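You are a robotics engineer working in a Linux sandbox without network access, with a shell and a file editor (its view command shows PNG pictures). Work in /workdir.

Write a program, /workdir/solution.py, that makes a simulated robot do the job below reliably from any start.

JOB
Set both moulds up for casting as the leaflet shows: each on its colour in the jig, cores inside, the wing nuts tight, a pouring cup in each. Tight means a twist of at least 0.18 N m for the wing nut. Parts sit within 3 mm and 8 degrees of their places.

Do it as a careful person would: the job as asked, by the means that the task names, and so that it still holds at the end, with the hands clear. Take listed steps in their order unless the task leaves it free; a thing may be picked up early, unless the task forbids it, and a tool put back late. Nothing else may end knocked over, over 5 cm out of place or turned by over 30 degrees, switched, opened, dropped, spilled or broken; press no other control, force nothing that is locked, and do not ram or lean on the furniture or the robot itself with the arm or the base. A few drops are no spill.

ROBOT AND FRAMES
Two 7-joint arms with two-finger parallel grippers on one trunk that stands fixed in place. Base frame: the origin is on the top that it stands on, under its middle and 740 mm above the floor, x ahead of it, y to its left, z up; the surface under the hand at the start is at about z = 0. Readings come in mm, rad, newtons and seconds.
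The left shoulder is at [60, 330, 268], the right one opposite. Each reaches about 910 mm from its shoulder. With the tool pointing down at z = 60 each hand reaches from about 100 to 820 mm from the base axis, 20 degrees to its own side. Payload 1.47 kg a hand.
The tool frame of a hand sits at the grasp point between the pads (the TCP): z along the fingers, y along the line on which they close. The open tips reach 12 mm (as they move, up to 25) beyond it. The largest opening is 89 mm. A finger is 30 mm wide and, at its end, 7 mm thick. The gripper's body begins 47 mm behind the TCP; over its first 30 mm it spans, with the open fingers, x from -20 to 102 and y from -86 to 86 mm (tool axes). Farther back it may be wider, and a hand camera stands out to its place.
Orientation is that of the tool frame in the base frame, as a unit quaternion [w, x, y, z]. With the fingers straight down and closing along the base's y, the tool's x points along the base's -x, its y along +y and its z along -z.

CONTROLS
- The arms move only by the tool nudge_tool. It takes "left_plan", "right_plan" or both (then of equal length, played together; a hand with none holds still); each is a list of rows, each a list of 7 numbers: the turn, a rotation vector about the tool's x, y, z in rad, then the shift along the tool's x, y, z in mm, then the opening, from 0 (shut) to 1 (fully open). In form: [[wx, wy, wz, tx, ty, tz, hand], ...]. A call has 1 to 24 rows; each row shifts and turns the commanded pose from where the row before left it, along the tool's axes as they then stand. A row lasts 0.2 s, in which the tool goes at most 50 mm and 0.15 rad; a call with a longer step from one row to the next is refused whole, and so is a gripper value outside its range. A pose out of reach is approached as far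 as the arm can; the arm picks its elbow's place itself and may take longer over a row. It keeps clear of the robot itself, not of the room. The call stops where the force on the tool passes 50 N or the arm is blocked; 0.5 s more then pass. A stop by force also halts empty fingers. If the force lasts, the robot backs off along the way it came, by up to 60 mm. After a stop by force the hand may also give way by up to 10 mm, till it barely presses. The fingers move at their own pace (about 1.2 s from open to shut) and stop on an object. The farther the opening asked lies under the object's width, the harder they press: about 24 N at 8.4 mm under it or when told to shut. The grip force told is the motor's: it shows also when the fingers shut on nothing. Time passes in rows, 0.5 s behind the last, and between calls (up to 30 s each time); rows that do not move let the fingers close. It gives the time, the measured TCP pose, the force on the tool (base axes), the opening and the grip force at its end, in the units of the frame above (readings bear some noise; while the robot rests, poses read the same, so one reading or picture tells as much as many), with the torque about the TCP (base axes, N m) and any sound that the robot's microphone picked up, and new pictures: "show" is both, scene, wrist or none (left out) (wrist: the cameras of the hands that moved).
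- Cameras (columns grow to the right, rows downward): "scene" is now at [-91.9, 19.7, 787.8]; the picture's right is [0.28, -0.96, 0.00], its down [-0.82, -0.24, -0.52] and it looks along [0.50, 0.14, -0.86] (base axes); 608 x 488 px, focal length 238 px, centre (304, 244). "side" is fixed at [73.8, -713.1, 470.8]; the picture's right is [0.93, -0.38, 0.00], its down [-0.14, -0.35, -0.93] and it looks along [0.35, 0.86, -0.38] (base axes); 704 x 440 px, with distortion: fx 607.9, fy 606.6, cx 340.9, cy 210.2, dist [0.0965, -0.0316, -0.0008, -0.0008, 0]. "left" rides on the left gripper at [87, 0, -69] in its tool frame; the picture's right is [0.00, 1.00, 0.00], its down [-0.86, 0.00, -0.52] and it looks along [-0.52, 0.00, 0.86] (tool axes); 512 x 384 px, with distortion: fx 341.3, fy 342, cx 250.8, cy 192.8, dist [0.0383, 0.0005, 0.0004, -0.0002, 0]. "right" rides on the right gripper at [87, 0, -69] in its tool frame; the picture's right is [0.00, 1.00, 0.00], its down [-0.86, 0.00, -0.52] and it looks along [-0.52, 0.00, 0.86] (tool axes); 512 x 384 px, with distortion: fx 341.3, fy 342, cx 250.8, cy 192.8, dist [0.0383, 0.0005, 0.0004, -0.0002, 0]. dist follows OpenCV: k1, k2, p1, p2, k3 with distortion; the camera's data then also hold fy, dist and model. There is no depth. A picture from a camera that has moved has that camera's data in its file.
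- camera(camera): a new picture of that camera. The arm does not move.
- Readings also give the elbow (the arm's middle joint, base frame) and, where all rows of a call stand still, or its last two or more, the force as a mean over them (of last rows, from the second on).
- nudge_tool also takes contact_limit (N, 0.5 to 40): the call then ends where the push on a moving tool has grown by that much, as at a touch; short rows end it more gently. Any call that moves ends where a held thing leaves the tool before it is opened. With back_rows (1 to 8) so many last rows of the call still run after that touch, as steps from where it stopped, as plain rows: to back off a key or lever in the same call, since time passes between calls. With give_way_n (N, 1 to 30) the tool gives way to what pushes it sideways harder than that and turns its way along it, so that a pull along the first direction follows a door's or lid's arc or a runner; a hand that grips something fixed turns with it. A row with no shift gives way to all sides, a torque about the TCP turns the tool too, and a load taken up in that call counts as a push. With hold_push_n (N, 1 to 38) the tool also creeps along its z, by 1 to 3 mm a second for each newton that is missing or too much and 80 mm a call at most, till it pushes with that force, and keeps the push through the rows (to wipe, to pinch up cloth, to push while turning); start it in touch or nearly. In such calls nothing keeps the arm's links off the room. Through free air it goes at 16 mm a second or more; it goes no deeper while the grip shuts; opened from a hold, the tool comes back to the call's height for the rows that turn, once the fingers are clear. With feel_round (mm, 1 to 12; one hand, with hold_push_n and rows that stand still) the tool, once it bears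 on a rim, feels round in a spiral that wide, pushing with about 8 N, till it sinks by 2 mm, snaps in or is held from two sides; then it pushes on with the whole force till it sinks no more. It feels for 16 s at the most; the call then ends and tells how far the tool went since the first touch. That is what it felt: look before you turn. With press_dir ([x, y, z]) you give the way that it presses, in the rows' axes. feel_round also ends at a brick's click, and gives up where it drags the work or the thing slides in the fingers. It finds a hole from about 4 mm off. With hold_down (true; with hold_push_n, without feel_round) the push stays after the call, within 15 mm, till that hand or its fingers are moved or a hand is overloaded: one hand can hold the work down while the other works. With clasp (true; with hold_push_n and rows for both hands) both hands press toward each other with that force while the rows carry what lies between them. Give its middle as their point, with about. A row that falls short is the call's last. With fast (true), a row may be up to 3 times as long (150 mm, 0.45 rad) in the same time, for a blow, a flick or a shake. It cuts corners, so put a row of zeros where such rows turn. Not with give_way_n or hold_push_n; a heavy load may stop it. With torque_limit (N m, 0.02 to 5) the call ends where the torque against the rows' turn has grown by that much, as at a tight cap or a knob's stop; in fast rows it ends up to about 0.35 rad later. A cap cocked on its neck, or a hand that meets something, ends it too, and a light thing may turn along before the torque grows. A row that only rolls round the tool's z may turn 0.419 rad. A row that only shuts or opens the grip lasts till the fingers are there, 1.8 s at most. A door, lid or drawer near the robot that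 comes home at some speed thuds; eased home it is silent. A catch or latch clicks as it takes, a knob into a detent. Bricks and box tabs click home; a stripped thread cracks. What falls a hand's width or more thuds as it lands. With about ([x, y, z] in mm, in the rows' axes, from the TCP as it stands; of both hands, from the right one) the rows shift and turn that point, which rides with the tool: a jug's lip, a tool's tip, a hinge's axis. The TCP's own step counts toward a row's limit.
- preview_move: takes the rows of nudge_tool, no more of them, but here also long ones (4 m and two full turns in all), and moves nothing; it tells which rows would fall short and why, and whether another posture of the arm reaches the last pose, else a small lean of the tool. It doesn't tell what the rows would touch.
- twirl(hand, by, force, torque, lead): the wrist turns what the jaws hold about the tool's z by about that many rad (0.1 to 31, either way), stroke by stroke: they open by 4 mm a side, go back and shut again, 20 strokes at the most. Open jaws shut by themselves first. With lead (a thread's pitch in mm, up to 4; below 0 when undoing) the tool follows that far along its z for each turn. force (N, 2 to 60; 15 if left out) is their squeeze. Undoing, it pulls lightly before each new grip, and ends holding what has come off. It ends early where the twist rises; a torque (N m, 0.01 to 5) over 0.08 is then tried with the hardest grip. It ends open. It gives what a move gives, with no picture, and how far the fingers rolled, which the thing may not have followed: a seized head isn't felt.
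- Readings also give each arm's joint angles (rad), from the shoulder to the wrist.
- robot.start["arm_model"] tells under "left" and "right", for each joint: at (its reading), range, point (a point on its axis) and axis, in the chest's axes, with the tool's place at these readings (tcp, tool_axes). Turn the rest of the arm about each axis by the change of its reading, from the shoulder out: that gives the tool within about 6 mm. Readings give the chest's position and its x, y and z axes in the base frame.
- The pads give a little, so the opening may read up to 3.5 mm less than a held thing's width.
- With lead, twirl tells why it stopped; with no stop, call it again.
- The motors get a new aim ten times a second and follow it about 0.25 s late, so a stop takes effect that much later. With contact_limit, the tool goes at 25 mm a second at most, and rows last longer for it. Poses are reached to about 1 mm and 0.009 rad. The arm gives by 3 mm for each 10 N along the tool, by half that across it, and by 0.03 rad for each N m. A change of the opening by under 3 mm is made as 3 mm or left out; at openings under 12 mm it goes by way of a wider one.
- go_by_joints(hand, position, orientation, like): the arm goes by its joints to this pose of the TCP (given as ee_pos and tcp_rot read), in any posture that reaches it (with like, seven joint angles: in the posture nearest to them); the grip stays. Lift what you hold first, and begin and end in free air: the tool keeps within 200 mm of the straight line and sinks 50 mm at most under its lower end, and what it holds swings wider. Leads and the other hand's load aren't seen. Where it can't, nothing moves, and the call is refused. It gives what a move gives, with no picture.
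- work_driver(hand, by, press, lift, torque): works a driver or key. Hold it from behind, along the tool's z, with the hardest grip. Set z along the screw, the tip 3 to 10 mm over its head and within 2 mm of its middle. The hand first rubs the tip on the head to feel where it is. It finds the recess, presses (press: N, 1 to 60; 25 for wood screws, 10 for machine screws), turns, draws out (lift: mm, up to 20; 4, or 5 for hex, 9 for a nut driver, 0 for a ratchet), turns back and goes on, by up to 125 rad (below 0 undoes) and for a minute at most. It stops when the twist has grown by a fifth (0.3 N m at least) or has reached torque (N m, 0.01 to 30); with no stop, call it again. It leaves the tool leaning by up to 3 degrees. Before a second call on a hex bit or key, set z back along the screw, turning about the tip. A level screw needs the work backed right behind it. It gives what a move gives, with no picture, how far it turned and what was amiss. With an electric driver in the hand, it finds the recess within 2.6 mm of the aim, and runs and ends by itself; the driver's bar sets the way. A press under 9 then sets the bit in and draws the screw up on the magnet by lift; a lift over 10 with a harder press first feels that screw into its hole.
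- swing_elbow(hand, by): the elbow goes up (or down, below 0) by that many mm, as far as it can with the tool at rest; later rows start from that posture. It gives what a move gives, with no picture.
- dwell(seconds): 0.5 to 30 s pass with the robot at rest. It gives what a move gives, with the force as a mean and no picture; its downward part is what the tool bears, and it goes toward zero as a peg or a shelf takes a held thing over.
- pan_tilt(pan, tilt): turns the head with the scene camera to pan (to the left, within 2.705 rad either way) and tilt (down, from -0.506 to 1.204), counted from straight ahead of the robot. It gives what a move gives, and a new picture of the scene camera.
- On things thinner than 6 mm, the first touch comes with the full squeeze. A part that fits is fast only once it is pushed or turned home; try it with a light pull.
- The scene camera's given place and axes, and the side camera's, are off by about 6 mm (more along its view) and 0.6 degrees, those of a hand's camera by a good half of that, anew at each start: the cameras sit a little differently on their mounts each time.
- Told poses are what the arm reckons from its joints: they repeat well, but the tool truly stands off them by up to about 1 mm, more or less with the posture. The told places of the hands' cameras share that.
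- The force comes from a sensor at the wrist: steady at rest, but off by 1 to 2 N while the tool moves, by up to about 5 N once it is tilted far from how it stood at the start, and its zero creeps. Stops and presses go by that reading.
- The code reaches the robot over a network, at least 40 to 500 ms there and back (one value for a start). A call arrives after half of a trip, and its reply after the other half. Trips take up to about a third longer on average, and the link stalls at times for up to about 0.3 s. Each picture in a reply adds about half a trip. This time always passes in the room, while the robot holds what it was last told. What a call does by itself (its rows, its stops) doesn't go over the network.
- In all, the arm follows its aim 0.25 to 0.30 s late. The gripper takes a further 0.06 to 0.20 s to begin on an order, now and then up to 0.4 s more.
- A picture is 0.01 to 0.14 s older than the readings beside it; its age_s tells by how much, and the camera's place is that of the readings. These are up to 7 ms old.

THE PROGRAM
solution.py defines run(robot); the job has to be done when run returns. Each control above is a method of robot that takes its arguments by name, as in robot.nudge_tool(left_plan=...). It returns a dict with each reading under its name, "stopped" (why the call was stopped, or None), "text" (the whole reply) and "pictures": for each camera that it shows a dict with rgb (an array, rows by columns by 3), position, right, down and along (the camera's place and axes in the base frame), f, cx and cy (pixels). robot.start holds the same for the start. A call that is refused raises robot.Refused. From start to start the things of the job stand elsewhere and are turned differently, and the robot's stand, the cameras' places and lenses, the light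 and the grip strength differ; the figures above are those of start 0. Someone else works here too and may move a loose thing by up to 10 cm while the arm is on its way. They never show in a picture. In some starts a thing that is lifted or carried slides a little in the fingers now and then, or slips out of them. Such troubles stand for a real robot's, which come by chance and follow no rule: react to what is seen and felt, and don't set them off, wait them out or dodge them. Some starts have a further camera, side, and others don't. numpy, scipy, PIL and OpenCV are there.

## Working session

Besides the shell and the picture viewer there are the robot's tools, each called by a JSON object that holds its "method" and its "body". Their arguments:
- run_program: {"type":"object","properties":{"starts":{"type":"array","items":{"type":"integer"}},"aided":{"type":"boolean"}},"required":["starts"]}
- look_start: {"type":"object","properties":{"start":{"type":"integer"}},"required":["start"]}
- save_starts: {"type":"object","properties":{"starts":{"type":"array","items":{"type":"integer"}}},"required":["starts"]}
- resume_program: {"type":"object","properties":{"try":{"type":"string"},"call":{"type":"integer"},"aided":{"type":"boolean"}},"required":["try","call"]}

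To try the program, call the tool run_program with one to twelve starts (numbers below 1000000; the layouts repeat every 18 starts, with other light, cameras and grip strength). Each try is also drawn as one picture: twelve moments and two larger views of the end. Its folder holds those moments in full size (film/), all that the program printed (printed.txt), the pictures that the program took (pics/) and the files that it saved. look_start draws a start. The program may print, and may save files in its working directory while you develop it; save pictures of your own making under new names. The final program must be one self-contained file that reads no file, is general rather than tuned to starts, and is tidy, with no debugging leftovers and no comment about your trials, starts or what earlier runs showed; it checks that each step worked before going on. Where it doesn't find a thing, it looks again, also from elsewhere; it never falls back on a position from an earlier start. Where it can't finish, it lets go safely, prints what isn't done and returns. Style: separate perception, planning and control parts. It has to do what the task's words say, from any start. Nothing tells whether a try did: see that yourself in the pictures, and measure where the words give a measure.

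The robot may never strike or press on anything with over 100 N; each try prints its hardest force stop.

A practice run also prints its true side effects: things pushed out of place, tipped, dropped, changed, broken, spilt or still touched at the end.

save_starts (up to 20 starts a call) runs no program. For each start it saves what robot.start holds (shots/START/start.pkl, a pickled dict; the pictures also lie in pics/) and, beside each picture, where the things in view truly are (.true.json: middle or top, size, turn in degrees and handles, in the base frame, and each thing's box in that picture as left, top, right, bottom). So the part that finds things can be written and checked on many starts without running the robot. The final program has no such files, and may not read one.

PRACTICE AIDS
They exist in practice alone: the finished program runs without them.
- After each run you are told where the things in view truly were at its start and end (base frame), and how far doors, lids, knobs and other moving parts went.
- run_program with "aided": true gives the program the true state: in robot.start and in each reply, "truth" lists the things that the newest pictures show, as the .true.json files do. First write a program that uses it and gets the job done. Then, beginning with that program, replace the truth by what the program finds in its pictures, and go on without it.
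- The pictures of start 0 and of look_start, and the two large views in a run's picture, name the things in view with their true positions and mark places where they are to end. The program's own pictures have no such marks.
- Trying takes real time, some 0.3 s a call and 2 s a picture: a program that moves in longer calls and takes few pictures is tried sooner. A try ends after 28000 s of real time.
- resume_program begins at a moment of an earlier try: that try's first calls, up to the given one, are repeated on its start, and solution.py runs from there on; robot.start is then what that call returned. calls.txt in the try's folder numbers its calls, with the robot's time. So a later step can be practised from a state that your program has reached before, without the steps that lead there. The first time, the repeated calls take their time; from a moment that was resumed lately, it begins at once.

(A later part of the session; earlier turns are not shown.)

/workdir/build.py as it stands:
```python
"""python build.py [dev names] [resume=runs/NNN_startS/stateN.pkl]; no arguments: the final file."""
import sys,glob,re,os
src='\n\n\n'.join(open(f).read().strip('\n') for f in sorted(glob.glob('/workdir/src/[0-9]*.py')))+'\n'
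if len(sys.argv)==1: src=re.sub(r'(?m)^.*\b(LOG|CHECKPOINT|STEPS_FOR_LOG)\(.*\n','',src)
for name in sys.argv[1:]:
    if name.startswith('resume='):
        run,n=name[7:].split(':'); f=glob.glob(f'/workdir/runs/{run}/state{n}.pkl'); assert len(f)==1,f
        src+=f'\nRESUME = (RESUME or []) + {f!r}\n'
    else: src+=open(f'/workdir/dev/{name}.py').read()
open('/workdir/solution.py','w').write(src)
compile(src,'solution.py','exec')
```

{"method": "run_program", "body": {"starts": [100,101,102,103,104,105]}}

```text
start 100: the program ran to its end; ended at 939 s after 583 calls; force stops 0; side effects: none; picture: runs/049_start100/film.png
truly, at the start (base frame, mm): lower green mould half middle [238.0, 187.0, 22.0], turned -77.0 degrees; upper green mould half middle [202.0, 306.0, 19.0], turned -63.0 degrees; small brass core middle [419.0, 250.0, 19.0], turned -72.0 degrees; small brass core middle [362.0, 166.0, 19.0], turned 33.0 degrees; lower pink mould half middle [285.0, -155.0, 22.0], turned -90.0 degrees; upper pink mould half middle [274.0, -242.0, 19.0], turned 33.0 degrees; large brass core middle [282.0, -343.0, 19.0], turned -2.0 degrees; clamp bar middle [484.0, 71.0, 14.0], turned -95.0 degrees; pouring cup middle [339.0, 414.0, 30.0], turned 14.0 degrees; pouring cup middle [452.0, -131.0, 30.0], turned -83.0 degrees; wing nut middle [285.0, 302.0, 20.0], turned -127.0 degrees; wing nut middle [353.0, -362.0, 20.0], turned 91.0 degrees; casting jig middle [320.0, 20.0, 44.0], turned -90.0 degrees; black project board middle [345.0, 20.0, 11.0], turned -90.0 degrees; casting leaflet middle [630.0, 20.0, 133.0], turned -90.0 degrees
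truly, at the end (base frame, mm): lower green mould half middle [321.0, 55.0, 36.0], turned -90.0 degrees; upper green mould half middle [321.0, 55.0, 53.0], turned -90.0 degrees; small brass core middle [302.0, 55.0, 45.0], turned -85.0 degrees; small brass core middle [340.0, 56.0, 45.0], turned 10.0 degrees; lower pink mould half middle [320.0, -16.0, 36.0], turned -90.0 degrees; upper pink mould half middle [320.0, -16.0, 53.0], turned 90.0 degrees; large brass core middle [320.0, -16.0, 45.0], turned 25.0 degrees; clamp bar middle [321.0, 20.0, 68.0], turned -90.0 degrees; pouring cup middle [320.0, -17.0, 78.0], turned -48.0 degrees; pouring cup middle [321.0, 56.0, 78.0], turned -26.0 degrees; wing nut middle [321.0, 110.0, 84.0], turned -99.0 degrees; wing nut middle [320.0, -70.0, 84.0], turned -11.0 degrees; blue t-shirt middle [497.0, 573.0, 44.0], its own corners (two of the hem, then the upper outer ends) [[489.0, 667.0, 3.0], [515.0, 563.0, 2.0], [369.0, 654.0, 12.0], [557.0, 642.0, 1.0]], the middle of its top edge [466.0, 463.0, 5.0], 12% lying open
Setback: the large brass core slipped out of the fingers.
The wing nut resists a twist of 0.34 N m.
The wing nut resists a twist of 0.35 N m.

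start 101: the program ran to its end; ended at 1190 s after 674 calls; force stops 0; side effects: none; picture: runs/049_start101/film.png
truly, at the start (base frame, mm): lower green mould half middle [285.0, 95.0, 22.0], turned -90.0 degrees; upper green mould half middle [213.0, 241.0, 19.0], turned 162.0 degrees; small brass core middle [449.0, 84.0, 19.0], turned -146.0 degrees; small brass core middle [496.0, 214.0, 19.0], turned -147.0 degrees; lower pink mould half middle [285.0, -255.0, 22.0], turned -90.0 degrees; upper pink mould half middle [274.0, -405.0, 19.0], turned 70.0 degrees; large brass core middle [522.0, -282.0, 12.0], turned -89.0 degrees; clamp bar middle [445.0, -80.0, 14.0], turned -90.0 degrees; pouring cup middle [355.0, 341.0, 12.0], turned 118.0 degrees; pouring cup middle [392.0, -243.0, 30.0], turned -44.0 degrees; wing nut middle [285.0, 265.0, 20.0], turned -90.0 degrees; wing nut middle [460.0, -378.0, 20.0], turned 159.0 degrees; casting jig middle [320.0, -80.0, 44.0], turned -90.0 degrees; casting leaflet middle [630.0, -80.0, 133.0], turned -90.0 degrees; black project board middle [345.0, -80.0, 11.0], turned -90.0 degrees
truly, at the end (base frame, mm): lower green mould half middle [321.0, -43.0, 36.0], turned -90.0 degrees; upper green mould half middle [320.0, -43.0, 53.0], turned 90.0 degrees; small brass core middle [340.0, -44.0, 45.0], turned 169.0 degrees; small brass core middle [302.0, -43.0, 45.0], turned -180.0 degrees; lower pink mould half middle [320.0, -115.0, 36.0], turned -90.0 degrees; upper pink mould half middle [320.0, -115.0, 53.0], turned 90.0 degrees; large brass core middle [320.0, -115.0, 45.0], turned -175.0 degrees; clamp bar middle [321.0, -79.0, 68.0], turned -90.0 degrees; pouring cup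 middle [321.0, -116.0, 78.0], turned -49.0 degrees; pouring cup middle [320.0, -44.0, 78.0], turned 12.0 degrees; wing nut middle [320.0, -169.0, 84.0], turned -24.0 degrees; wing nut middle [321.0, 11.0, 84.0], turned -3.0 degrees; blue t-shirt middle [497.0, 473.0, 44.0], its own corners (two of the hem, then the upper outer ends) [[489.0, 567.0, 3.0], [516.0, 463.0, 2.0], [369.0, 554.0, 12.0], [557.0, 542.0, 1.0]], the middle of its top edge [466.0, 363.0, 5.0], 12% lying open
Setback: the wing nut slipped out of the fingers.
The wing nut resists a twist of 0.37 N m.
Setback: the left hand didn't get to the jig.
The wing nut resists a twist of 0.33 N m.

start 102: the program ran to its end; ended at 1010 s after 564 calls; force stops 0; side effects: none; picture: runs/049_start102/film.png
truly, at the start (base frame, mm): lower green mould half middle [183.0, 465.0, 21.0], turned 90.0 degrees; upper green mould half middle [285.0, 485.0, 19.0], turned -90.0 degrees; small brass core middle [500.0, 308.0, 19.0], turned 8.0 degrees; small brass core middle [489.0, 414.0, 19.0], turned -8.0 degrees; lower pink mould half middle [245.0, 9.0, 22.0], turned -93.0 degrees; upper pink mould half middle [266.0, -80.0, 19.0], turned 69.0 degrees; large brass core middle [326.0, -165.0, 19.0], turned -13.0 degrees; clamp bar middle [445.0, 220.0, 14.0], turned -90.0 degrees; pouring cup middle [464.0, 554.0, 30.0], turned 156.0 degrees; pouring cup middle [447.0, -107.0, 30.0], turned -49.0 degrees; wing nut middle [199.0, 547.0, 20.0], turned -71.0 degrees; wing nut middle [386.0, 56.0, 20.0], turned 104.0 degrees; casting leaflet middle [627.0, 230.0, 133.0], turned -89.0 degrees; casting jig middle [320.0, 220.0, 44.0], turned -90.0 degrees; black project board middle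 [345.0, 220.0, 11.0], turned -90.0 degrees; blue t-shirt middle [497.0, 773.0, 44.0], its own corners (two of the hem, then the upper outer ends) [[489.0, 867.0, 3.0], [515.0, 763.0, 2.0], [368.0, 854.0, 12.0], [557.0, 842.0, 1.0]], the middle of its top edge [465.0, 663.0, 5.0], 12% lying open
truly, at the end (base frame, mm): lower green mould half middle [320.0, 256.0, 36.0], turned 90.0 degrees; upper green mould half middle [320.0, 256.0, 53.0], turned -90.0 degrees; small brass core middle [339.0, 257.0, 45.0], turned 28.0 degrees; small brass core middle [301.0, 256.0, 45.0], turned 2.0 degrees; lower pink mould half middle [320.0, 184.0, 36.0], turned -90.0 degrees; upper pink mould half middle [320.0, 184.0, 53.0], turned 90.0 degrees; large brass core middle [320.0, 184.0, 45.0], turned 5.0 degrees; clamp bar middle [320.0, 220.0, 68.0], turned -90.0 degrees; pouring cup middle [320.0, 256.0, 78.0], turned 101.0 degrees; pouring cup middle [319.0, 183.0, 78.0], turned -27.0 degrees; wing nut middle [320.0, 130.0, 84.0], turned -86.0 degrees; wing nut middle [320.0, 310.0, 84.0], turned -68.0 degrees; blue t-shirt middle [497.0, 773.0, 44.0], its own corners (two of the hem, then the upper outer ends) [[489.0, 867.0, 3.0], [515.0, 763.0, 2.0], [368.0, 854.0, 12.0], [557.0, 842.0, 1.0]], the middle of its top edge [465.0, 663.0, 5.0], 12% lying open
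Setback: the large brass core slipped out of the fingers.
The wing nut resists a twist of 0.42 N m.
The wing nut resists a twist of 0.34 N m.

start 103: the program ran to its end; ended at 955 s after 555 calls; force stops 0; side effects: none; picture: runs/049_start103/film.png
truly, at the start (base frame, mm): lower green mould half middle [279.0, 319.0, 22.0], turned 94.0 degrees; upper green mould half middle [285.0, 385.0, 19.0], turned -90.0 degrees; small brass core middle [430.0, 230.0, 19.0], turned -72.0 degrees; small brass core middle [356.0, 311.0, 19.0], turned -137.0 degrees; lower pink mould half middle [269.0, -35.0, 22.0], turned -100.0 degrees; upper pink mould half middle [285.0, -145.0, 19.0], turned -90.0 degrees; large brass core middle [279.0, -276.0, 19.0], turned -92.0 degrees; clamp bar middle [482.0, 99.0, 14.0], turned -87.0 degrees; pouring cup middle [458.0, 434.0, 30.0], turned -96.0 degrees; pouring cup middle [485.0, -81.0, 30.0], turned -114.0 degrees; wing nut middle [233.0, 475.0, 20.0], turned 47.0 degrees; wing nut middle [390.0, -238.0, 20.0], turned -102.0 degrees; casting leaflet middle [630.0, 120.0, 133.0], turned -90.0 degrees; casting jig middle [320.0, 120.0, 44.0], turned -90.0 degrees; black project board middle [345.0, 120.0, 11.0], turned -90.0 degrees
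truly, at the end (base frame, mm): lower green mould half middle [321.0, 156.0, 36.0], turned 90.0 degrees; upper green mould half middle [320.0, 156.0, 53.0], turned -90.0 degrees; small brass core middle [340.0, 157.0, 45.0], turned -105.0 degrees; small brass core middle [302.0, 156.0, 45.0], turned -140.0 degrees; lower pink mould half middle [320.0, 85.0, 36.0], turned -90.0 degrees; upper pink mould half middle [320.0, 84.0, 53.0], turned -90.0 degrees; large brass core middle [320.0, 84.0, 45.0], turned -19.0 degrees; clamp bar middle [321.0, 120.0, 68.0], turned -90.0 degrees; pouring cup middle [320.0, 84.0, 78.0], turned 180.0 degrees; pouring cup middle [320.0, 156.0, 78.0], turned -66.0 degrees; wing nut middle [321.0, 210.0, 84.0], turned 93.0 degrees; wing nut middle [319.0, 30.0, 84.0], turned -7.0 degrees; blue t-shirt middle [497.0, 673.0, 44.0], its own corners (two of the hem, then the upper outer ends) [[489.0, 767.0, 3.0], [515.0, 663.0, 2.0], [368.0, 754.0, 12.0], [557.0, 742.0, 1.0]], the middle of its top edge [465.0, 563.0, 5.0], 12% lying open
Setback: the lower pink mould half isn't where it was.
The wing nut resists a twist of 0.38 N m.
The wing nut resists a twist of 0.41 N m.

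start 104: the program ran to its end; ended at 1656 s after 808 calls; force stops 0; side effects: none; picture: runs/049_start104/film.png
truly, at the start (base frame, mm): lower green mould half middle [203.0, 224.0, 22.0], turned 109.0 degrees; upper green mould half middle [287.0, 340.0, 19.0], turned -55.0 degrees; small brass core middle [400.0, -2.0, 19.0], turned -78.0 degrees; small brass core middle [521.0, 0.0, 7.0], turned 87.0 degrees; lower pink mould half middle [240.0, -158.0, 22.0], turned -94.0 degrees; upper pink mould half middle [285.0, -245.0, 19.0], turned -90.0 degrees; large brass core middle [375.0, -300.0, 19.0], turned -112.0 degrees; clamp bar middle [445.0, 20.0, 14.0], turned -90.0 degrees; pouring cup middle [408.0, 358.0, 30.0], turned -93.0 degrees; pouring cup middle [369.0, -212.0, 30.0], turned -71.0 degrees; wing nut middle [195.0, 315.0, 20.0], turned -49.0 degrees; wing nut middle [428.0, -238.0, 20.0], turned -59.0 degrees; casting jig middle [320.0, 20.0, 44.0], turned -90.0 degrees; black project board middle [345.0, 20.0, 11.0], turned -90.0 degrees; casting leaflet middle [630.0, 20.0, 133.0], turned -90.0 degrees
truly, at the end (base frame, mm): lower green mould half middle [321.0, 57.0, 36.0], turned 90.0 degrees; upper green mould half middle [321.0, 57.0, 53.0], turned -90.0 degrees; small brass core middle [339.0, 57.0, 45.0], turned 35.0 degrees; small brass core middle [301.0, 57.0, 45.0], turned 1.0 degrees; lower pink mould half middle [320.0, -15.0, 36.0], turned -90.0 degrees; upper pink mould half middle [320.0, -15.0, 53.0], turned -90.0 degrees; large brass core middle [320.0, -15.0, 45.0], turned -85.0 degrees; clamp bar middle [321.0, 21.0, 68.0], turned -90.0 degrees; pouring cup middle [320.0, -15.0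, 78.0], turned -175.0 degrees; pouring cup middle [320.0, 56.0, 78.0], turned -16.0 degrees; wing nut middle [320.0, -69.0, 84.0], turned -12.0 degrees; wing nut middle [320.0, 111.0, 84.0], turned 2.0 degrees; blue t-shirt middle [497.0, 573.0, 44.0], its own corners (two of the hem, then the upper outer ends) [[489.0, 667.0, 3.0], [515.0, 563.0, 2.0], [369.0, 654.0, 12.0], [557.0, 642.0, 1.0]], the middle of its top edge [466.0, 463.0, 5.0], 12% lying open
Setback: the small brass core has to be taken in another way.
Setback: the small brass core isn't where it was.
Setback: the upper green mould half slipped out of the fingers.
The wing nut resists a twist of 0.39 N m.
Setback: neither hand has a way to take the wing nut.
Setback: the wing nut isn't where it was.
Setback: the wing nut isn't where it was.
Setback: neither hand has a way to take the wing nut.
Setback: the wing nut isn't where it was.
The wing nut resists a twist of 0.36 N m.

start 105: the program ran to its end; ended at 946 s after 529 calls; force stops 0; side effects: none; picture: runs/049_start105/film.png
truly, at the start (base frame, mm): lower green mould half middle [234.0, 97.0, 22.0], turned 76.0 degrees; upper green mould half middle [189.0, 224.0, 19.0], turned 121.0 degrees; small brass core middle [492.0, -142.0, 19.0], turned -6.0 degrees; small brass core middle [302.0, 98.0, 19.0], turned 14.0 degrees; lower pink mould half middle [285.0, -255.0, 22.0], turned -90.0 degrees; upper pink mould half middle [285.0, -345.0, 19.0], turned -90.0 degrees; large brass core middle [414.0, -309.0, 19.0], turned -25.0 degrees; clamp bar middle [428.0, -99.0, 14.0], turned -90.0 degrees; pouring cup middle [444.0, 291.0, 30.0], turned -43.0 degrees; pouring cup middle [424.0, -487.0, 21.0],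 turned 155.0 degrees; wing nut middle [285.0, 191.0, 20.0], turned -36.0 degrees; wing nut middle [452.0, -387.0, 20.0], turned 64.0 degrees; casting leaflet middle [630.0, -80.0, 133.0], turned -90.0 degrees; casting jig middle [320.0, -80.0, 44.0], turned -90.0 degrees; black project board middle [345.0, -80.0, 11.0], turned -90.0 degrees
truly, at the end (base frame, mm): lower green mould half middle [320.0, -44.0, 36.0], turned 90.0 degrees; upper green mould half middle [321.0, -44.0, 53.0], turned 89.0 degrees; small brass core middle [301.0, -43.0, 45.0], turned 73.0 degrees; small brass core middle [339.0, -44.0, 45.0], turned 105.0 degrees; lower pink mould half middle [321.0, -116.0, 36.0], turned -90.0 degrees; upper pink mould half middle [320.0, -116.0, 53.0], turned -91.0 degrees; large brass core middle [320.0, -116.0, 45.0], turned -6.0 degrees; clamp bar middle [321.0, -80.0, 68.0], turned -90.0 degrees; pouring cup middle [321.0, -44.0, 78.0], turned -118.0 degrees; pouring cup middle [320.0, -116.0, 78.0], turned -125.0 degrees; wing nut middle [321.0, 10.0, 84.0], turned 69.0 degrees; wing nut middle [320.0, -170.0, 84.0], turned 156.0 degrees; blue t-shirt middle [497.0, 473.0, 44.0], its own corners (two of the hem, then the upper outer ends) [[489.0, 567.0, 3.0], [516.0, 463.0, 2.0], [369.0, 554.0, 12.0], [557.0, 542.0, 1.0]], the middle of its top edge [466.0, 363.0, 5.0], 12% lying open
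The wing nut resists a twist of 0.35 N m.
The wing nut resists a twist of 0.35 N m.
```

View /workdir/runs/049_start104/film.png

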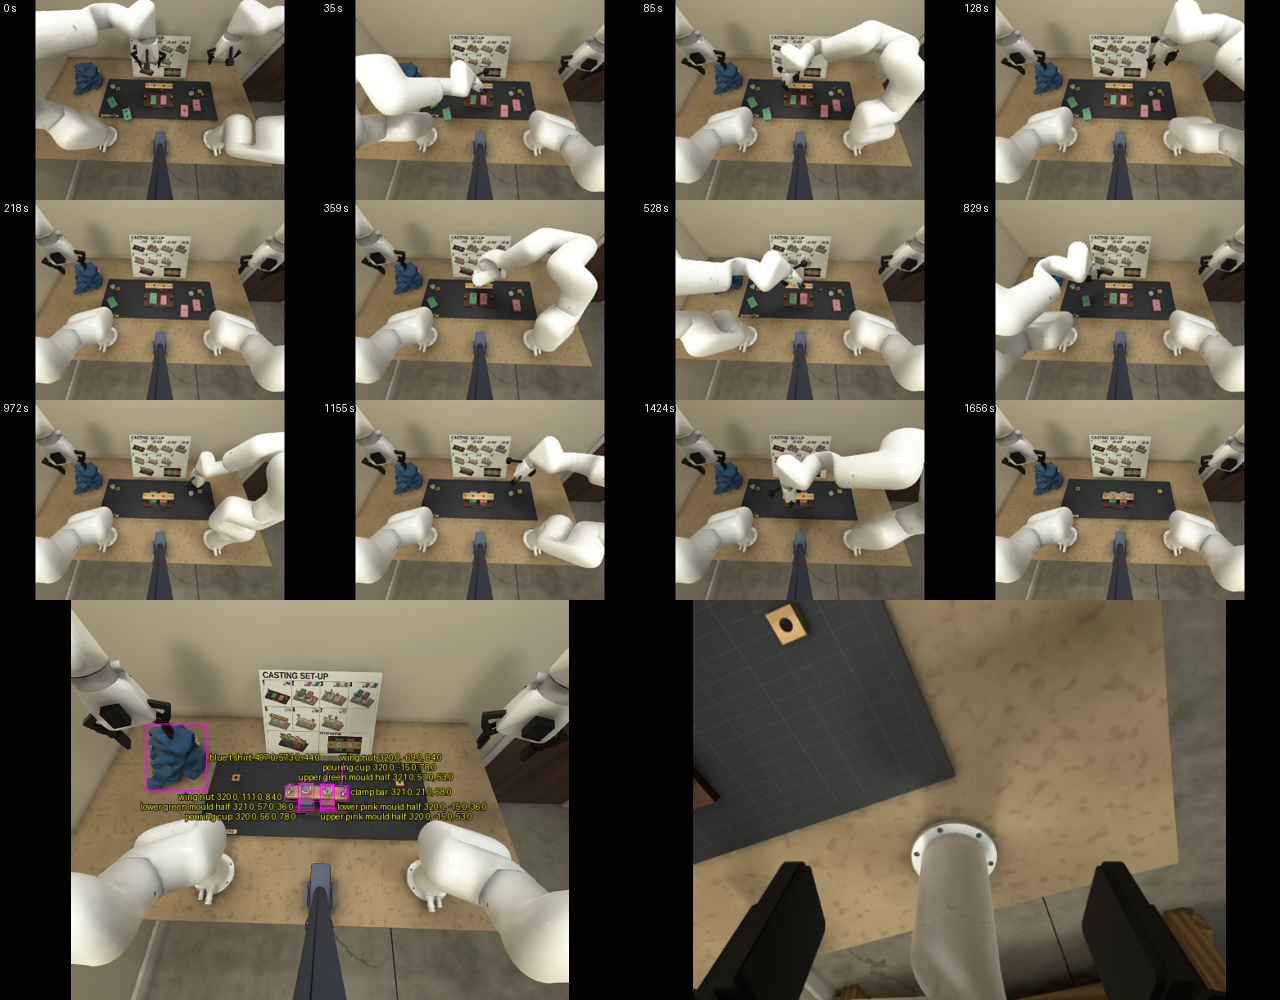

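```bash
cd /workdir; ls runs/049_start104 runs/049_start104/pics | head -12; ls runs/049_start104/pics | wc -l; awk '{print $2,$3}' runs/049_start104/calls.txt | head -3; sed -n 1,2p runs/049_start104/calls.txt | cut -c1-200; grep -n "preview" runs/049_start104/calls.txt | awk -F: '{if ($1!=p+1) {if (n>4) print s, n; s=$1; n=0}; n++; p=$1} END{print s,n}'
```

```text
runs/049_start104:
calls.txt
film
film.png
pics
printed.txt
solution.py

runs/049_start104/pics:
000_left.json
000_left.png
000_right.json
282
1.2 s
2.3 s
5.9 s
1 1.2 s nudge_tool
2 2.3 s nudge_tool
785 1
```

```bash
cd /workdir; python build.py log
```

```text
(no output)
```

{"method": "run_program", "body": {"starts": [104,101]}}

```text
start 104: the program ran to its end; ended at 1137 s after 618 calls; force stops 0; side effects: none; picture: runs/050_start104/film.png
truly, at the start (base frame, mm): lower green mould half middle [203.0, 224.0, 22.0], turned 109.0 degrees; upper green mould half middle [287.0, 340.0, 19.0], turned -55.0 degrees; small brass core middle [400.0, -2.0, 19.0], turned -78.0 degrees; small brass core middle [521.0, 0.0, 7.0], turned 87.0 degrees; lower pink mould half middle [240.0, -158.0, 22.0], turned -94.0 degrees; upper pink mould half middle [285.0, -245.0, 19.0], turned -90.0 degrees; large brass core middle [375.0, -300.0, 19.0], turned -112.0 degrees; clamp bar middle [445.0, 20.0, 14.0], turned -90.0 degrees; pouring cup middle [408.0, 358.0, 30.0], turned -93.0 degrees; pouring cup middle [369.0, -212.0, 30.0], turned -71.0 degrees; wing nut middle [195.0, 315.0, 20.0], turned -49.0 degrees; wing nut middle [428.0, -238.0, 20.0], turned -59.0 degrees; casting jig middle [320.0, 20.0, 44.0], turned -90.0 degrees; black project board middle [345.0,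 20.0, 11.0], turned -90.0 degrees; casting leaflet middle [630.0, 20.0, 133.0], turned -90.0 degrees
truly, at the end (base frame, mm): lower green mould half middle [321.0, 57.0, 36.0], turned 90.0 degrees; upper green mould half middle [320.0, 57.0, 53.0], turned -90.0 degrees; small brass core middle [339.0, 57.0, 45.0], turned 46.0 degrees; small brass core middle [302.0, 56.0, 45.0], turned -147.0 degrees; lower pink mould half middle [320.0, -15.0, 36.0], turned -90.0 degrees; upper pink mould half middle [320.0, -16.0, 53.0], turned -90.0 degrees; large brass core middle [320.0, -15.0, 45.0], turned -92.0 degrees; clamp bar middle [321.0, 21.0, 68.0], turned -90.0 degrees; pouring cup middle [320.0, -15.0, 78.0], turned -161.0 degrees; pouring cup middle [320.0, 57.0, 78.0], turned -13.0 degrees; wing nut middle [320.0, -69.0, 84.0], turned -12.0 degrees; wing nut middle [321.0, 111.0, 84.0], turned 2.0 degrees; blue t-shirt middle [497.0, 573.0, 44.0], its own corners (two of the hem, then the upper outer ends) [[489.0, 667.0, 3.0], [515.0, 563.0, 2.0], [369.0, 654.0, 12.0], [557.0, 642.0, 1.0]], the middle of its top edge [466.0, 463.0, 5.0], 12% lying open
Setback: the lower pink mould half isn't where it was.
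The wing nut resists a twist of 0.32 N m.
The wing nut resists a twist of 0.36 N m.

start 101: the program ran to its end; ended at 1076 s after 615 calls; force stops 0; side effects: none; picture: runs/050_start101/film.png
truly, at the start (base frame, mm): lower green mould half middle [285.0, 95.0, 22.0], turned -90.0 degrees; upper green mould half middle [213.0, 241.0, 19.0], turned 162.0 degrees; small brass core middle [449.0, 84.0, 19.0], turned -146.0 degrees; small brass core middle [496.0, 214.0, 19.0], turned -147.0 degrees; lower pink mould half middle [285.0, -255.0, 22.0], turned -90.0 degrees; upper pink mould half middle [274.0, -405.0, 19.0], turned 70.0 degrees; large brass core middle [522.0, -282.0, 12.0], turned -89.0 degrees; clamp bar middle [445.0, -80.0, 14.0], turned -90.0 degrees; pouring cup middle [355.0, 341.0, 12.0], turned 118.0 degrees; pouring cup middle [392.0, -243.0, 30.0], turned -44.0 degrees; wing nut middle [285.0, 265.0, 20.0], turned -90.0 degrees; wing nut middle [460.0, -378.0, 20.0], turned 159.0 degrees; casting jig middle [320.0, -80.0, 44.0], turned -90.0 degrees; casting leaflet middle [630.0, -80.0, 133.0], turned -90.0 degrees; black project board middle [345.0, -80.0, 11.0], turned -90.0 degrees
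truly, at the end (base frame, mm): lower green mould half middle [321.0, -44.0, 36.0], turned -90.0 degrees; upper green mould half middle [321.0, -44.0, 53.0], turned 90.0 degrees; small brass core middle [340.0, -44.0, 45.0], turned 158.0 degrees; small brass core middle [302.0, -44.0, 45.0], turned -173.0 degrees; lower pink mould half middle [320.0, -116.0, 36.0], turned -90.0 degrees; upper pink mould half middle [321.0, -116.0, 53.0], turned 90.0 degrees; large brass core middle [321.0, -116.0, 45.0], turned -176.0 degrees; clamp bar middle [321.0, -80.0, 68.0], turned -90.0 degrees; pouring cup middle [321.0, -116.0, 78.0], turned -49.0 degrees; pouring cup middle [321.0, -45.0, 78.0], turned 13.0 degrees; wing nut middle [321.0, 10.0, 84.0], turned 69.0 degrees; wing nut middle [320.0, -170.0, 84.0], turned -25.0 degrees; blue t-shirt middle [497.0, 473.0, 44.0], its own corners (two of the hem, then the upper outer ends) [[489.0, 567.0, 3.0], [516.0, 463.0, 2.0], [369.0, 554.0, 12.0], [557.0, 542.0, 1.0]], the middle of its top edge [466.0, 363.0, 5.0], 12% lying open
Setback: the lower green mould half isn't where it was.
The wing nut resists a twist of 0.32 N m.
The wing nut resists a twist of 0.32 N m.
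```

```bash
cd /workdir; cp final_v3.py solution.py; grep "stock\|found\|SETBACK\|go fell\|detour" runs/050_start104/log.txt | cut -c1-420 | head -30; echo; grep -B8 "SETBACK" runs/050_start101/log.txt | grep -v "^  look\|twist\|stroke" | cut -c1-200 | head -30
```

```text
  found [('clamp bar', 444, 20, 14, 1, 1386), ('upper gre', 286, 340, 19, 0, 523), ('lower pin', 239, -158, 22, 0, 468), ('lower gre', 202, 224, 22, 0, 438), ('cup stand', 404, 326, 15, 0, 244), ('pouring c', 407, 359, 30, 0, 235), ('upper pin', 283, -246, 17, 2, 203), ('small bra', 399, -2, 19, 0, 135), ('pouring c', 368, -212, 30, 0, 61), ('large bra', 519, -1, 12, 90, 36), ('pouring c', 362, -237, 21, 70, 35), ('p
  found [('clamp bar', 444, 20, 14, 0, 1386), ('lower pin', 241, -158, 22, 0, 601), ('upper pin', 286, -245, 19, 1, 537), ('upper gre', 286, 340, 19, 0, 523), ('lower gre', 202, 224, 21, 0, 438), ('large bra', 376, -300, 18, 0, 328), ('cup stand', 405, -285, 15, 0, 299), ('cup stand', 404, 326, 15, 0, 244), ('pouring c', 407, 359, 30, 0, 235), ('pouring c', 370, -213, 29, 0, 204), ('small bra', 399, -2, 19, 0, 135), 
stock [('lower pin', 241, -158, 21, 601), ('upper pin', 286, -245, 19, 537), ('lower gre', 202, 224, 21, 438), ('upper gre', 286, 340, 19, 523), ('clamp bar', 444, 20, 14, 1386), ('cup stand', 405, -285, 15, 299), ('cup stand', 404, 326, 15, 244), ('large bra', 376, -300, 19, 328), ('small bra', 399, -2, 19, 135), ('small bra', 523, -1, 7, 51), ('pouring c', 407, 359, 30, 235), ('pouring c', 370, -213, 30, 204), ('wi
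SETBACK the lower pink mould half isn't where it was
  found [('lower pin', 299, -156, 22, 0, 314)]

  found [('clamp bar', 445, -80, 15, 1, 1302), ('lower gre', 286, 95, 23, 0, 793), ('lower pin', 285, -255, 22, 0, 396), ('upper gre', 214, 241, 20, 1, 305), ('cup stand', 405, 225, 15, 0, 261), ('pou
  found [('clamp bar', 445, -80, 13, 2, 1415), ('lower gre', 286, 95, 22, 0, 793), ('lower pin', 285, -255, 22, 0, 766), ('upper pin', 274, -405, 19, 0, 513), ('upper gre', 214, 241, 19, 0, 305), ('cu
stock [('lower pin', 285, -255, 21, 766), ('upper pin', 274, -405, 19, 513), ('lower gre', 286, 95, 22, 793), ('upper gre', 214, 241, 19, 305), ('clamp bar', 445, -80, 14, 1415), ('cup stand', 405, -3
@89 t=132 SEAT lower green mould half
  confirm lower green mould half [284.86  94.77  21.56] moved [-0.92  0.05  0.06] lean 0 ratio 0.75 col 0.99 420
  confirm lower green mould half [284.86  94.77  21.56] moved [-0.  0. -0.] lean 0 ratio -0.03 col 0.26 133
SETBACK the lower green mould half isn't where it was
```

```bash
cd /workdir; cmp solution.py final_v3.py && echo same; grep "^stock" runs/050_start104/log.txt | grep -o "('wing[^)]*)"; ls runs/049_start104/pics/*.png | sed 's/.*\///' | tr '\n' ' ' | cut -c1-2200; echo; cat runs/049_start104/pics/$(ls runs/049_start104/pics | grep json | sed -n 100p) | tr -d ' \n' | cut -c1-500
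```

```text
same
('wing nut', 429, -238, 20, 115)
('wing nut', 194, 315, 19, 8)
000_left.png 000_right.png 000_scene.png 000_side.png 013_left.png 016_left.png 020_left.png 023_left.png 027_left.png 031_left.png 035_left.png 039_left.png 042_left.png 046_left.png 050_left.png 054_left.png 057_left.png 066_right.png 070_right.png 073_right.png 077_right.png 081_right.png 084_right.png 088_right.png 092_right.png 095_right.png 099_right.png 102_right.png 106_right.png 109_right.png 122_left.png 125_left.png 134_left.png 140_left.png 149_left.png 159_right.png 162_right.png 172_right.png 179_right.png 181_right.png 189_right.png 192_right.png 202_right.png 208_right.png 215_right.png 223_right.png 227_right.png 236_right.png 247_right.png 253_right.png 255_right.png 258_right.png 268_left.png 273_left.png 279_left.png 282_left.png 285_left.png 290_left.png 292_left.png 295_left.png 305_right.png 312_right.png 317_right.png 327_right.png 338_right.png 342_right.png 350_right.png 360_right.png 364_right.png 373_right.png 380_right.png 386_right.png 390_right.png 399_right.png 406_right.png 408_right.png 417_left.png 420_left.png 432_left.png 435_left.png 438_left.png 443_left.png 445_left.png 448_left.png 453_left.png 456_left.png 464_left.png 472_left.png 480_right.png 483_right.png 491_right.png 498_right.png 500_right.png 507_right.png 510_right.png 518_right.png 525_right.png 527_right.png 533_right.png 536_right.png 545_right.png 610_right.png 613_right.png 616_right.png 621_right.png 626_right.png 632_right.png 635_right.png 638_right.png 643_right.png 648_right.png 654_right.png 657_right.png 660_right.png 665_right.png 671_right.png 674_right.png 677_right.png 682_right.png 689_right.png 692_right.png 695_right.png 702_left.png 705_left.png 708_left.png 711_left.png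 714_left.png 717_left.png 721_left.png 734_right.png 737_right.png 745_right.png 811_right.png 815_right.png 825_right.png 832_right.png 841_left.png 844_left.png 853_left.png 860_left.png 862_left.png 

{"position":[383.7,-163.6,134.1],"right":[0.8521,0.5233,-0.0018],"down":[0.4491,-0.7295,0.5159],"along":[0.2687,-0.4404,-0.8566],"f":341.3,"cx":250.8,"cy":192.8,"fy":342.0,"dist":[0.0383,0.0005,0.0004,-0.0002,0],"model":"radial","age_s":0.031}
```

```bash
cd /workdir && ls && ls runs | tail -20 && wc -l solution.py src/* && cmp solution.py final_v3.py && echo same
```

```text
_all.py
a.txt
b.txt
build.py
chk.py
crops.py
dataset.py
dev
edit.py
final_v1.py
final_v2.py
final_v3.py
lg
lib.py
m1.png
m2.png
mont.py
pics
replay.py
runs
shots
solution.py
src
src_bak3
src_bak4
src_bak5
src_bak6
start0
t_bias.py
t_cal.py
t_cal2.py
t_cal3.py
t_cav.py
t_ch.py
t_close.py
t_col.py
t_det.py
t_dims.py
t_geo.py
t_geo2.py
t_jig.py
t_jig2.py
t_jig3.py
t_lf.py
t_off.py
t_plan.py
t_scale.py
t_seed.py
t_small.py
t_tr.py
t_tu.py
t_x.py
t_y.py
t_z.py
truth.py
042_start75
042_start77
042_start86
043_start73
044_start77
045_start86
046_start78
046_start79
046_start80
046_start82
047_start79
048_start79
049_start100
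049_start101
049_start102
049_start103
049_start104
049_start105
050_start101
050_start104
  2131 solution.py
    21 src/00_head.py
   232 src/10_geometry.py
   165 src/20_models.py
   298 src/30_vision.py
    34 src/35_scene.py
   190 src/36_parts.py
   217 src/38_bench.py
   309 src/40_planning.py
   133 src/50_control.py
   461 src/55_work.py
    87 src/60_job.py
  4278 total
same
```

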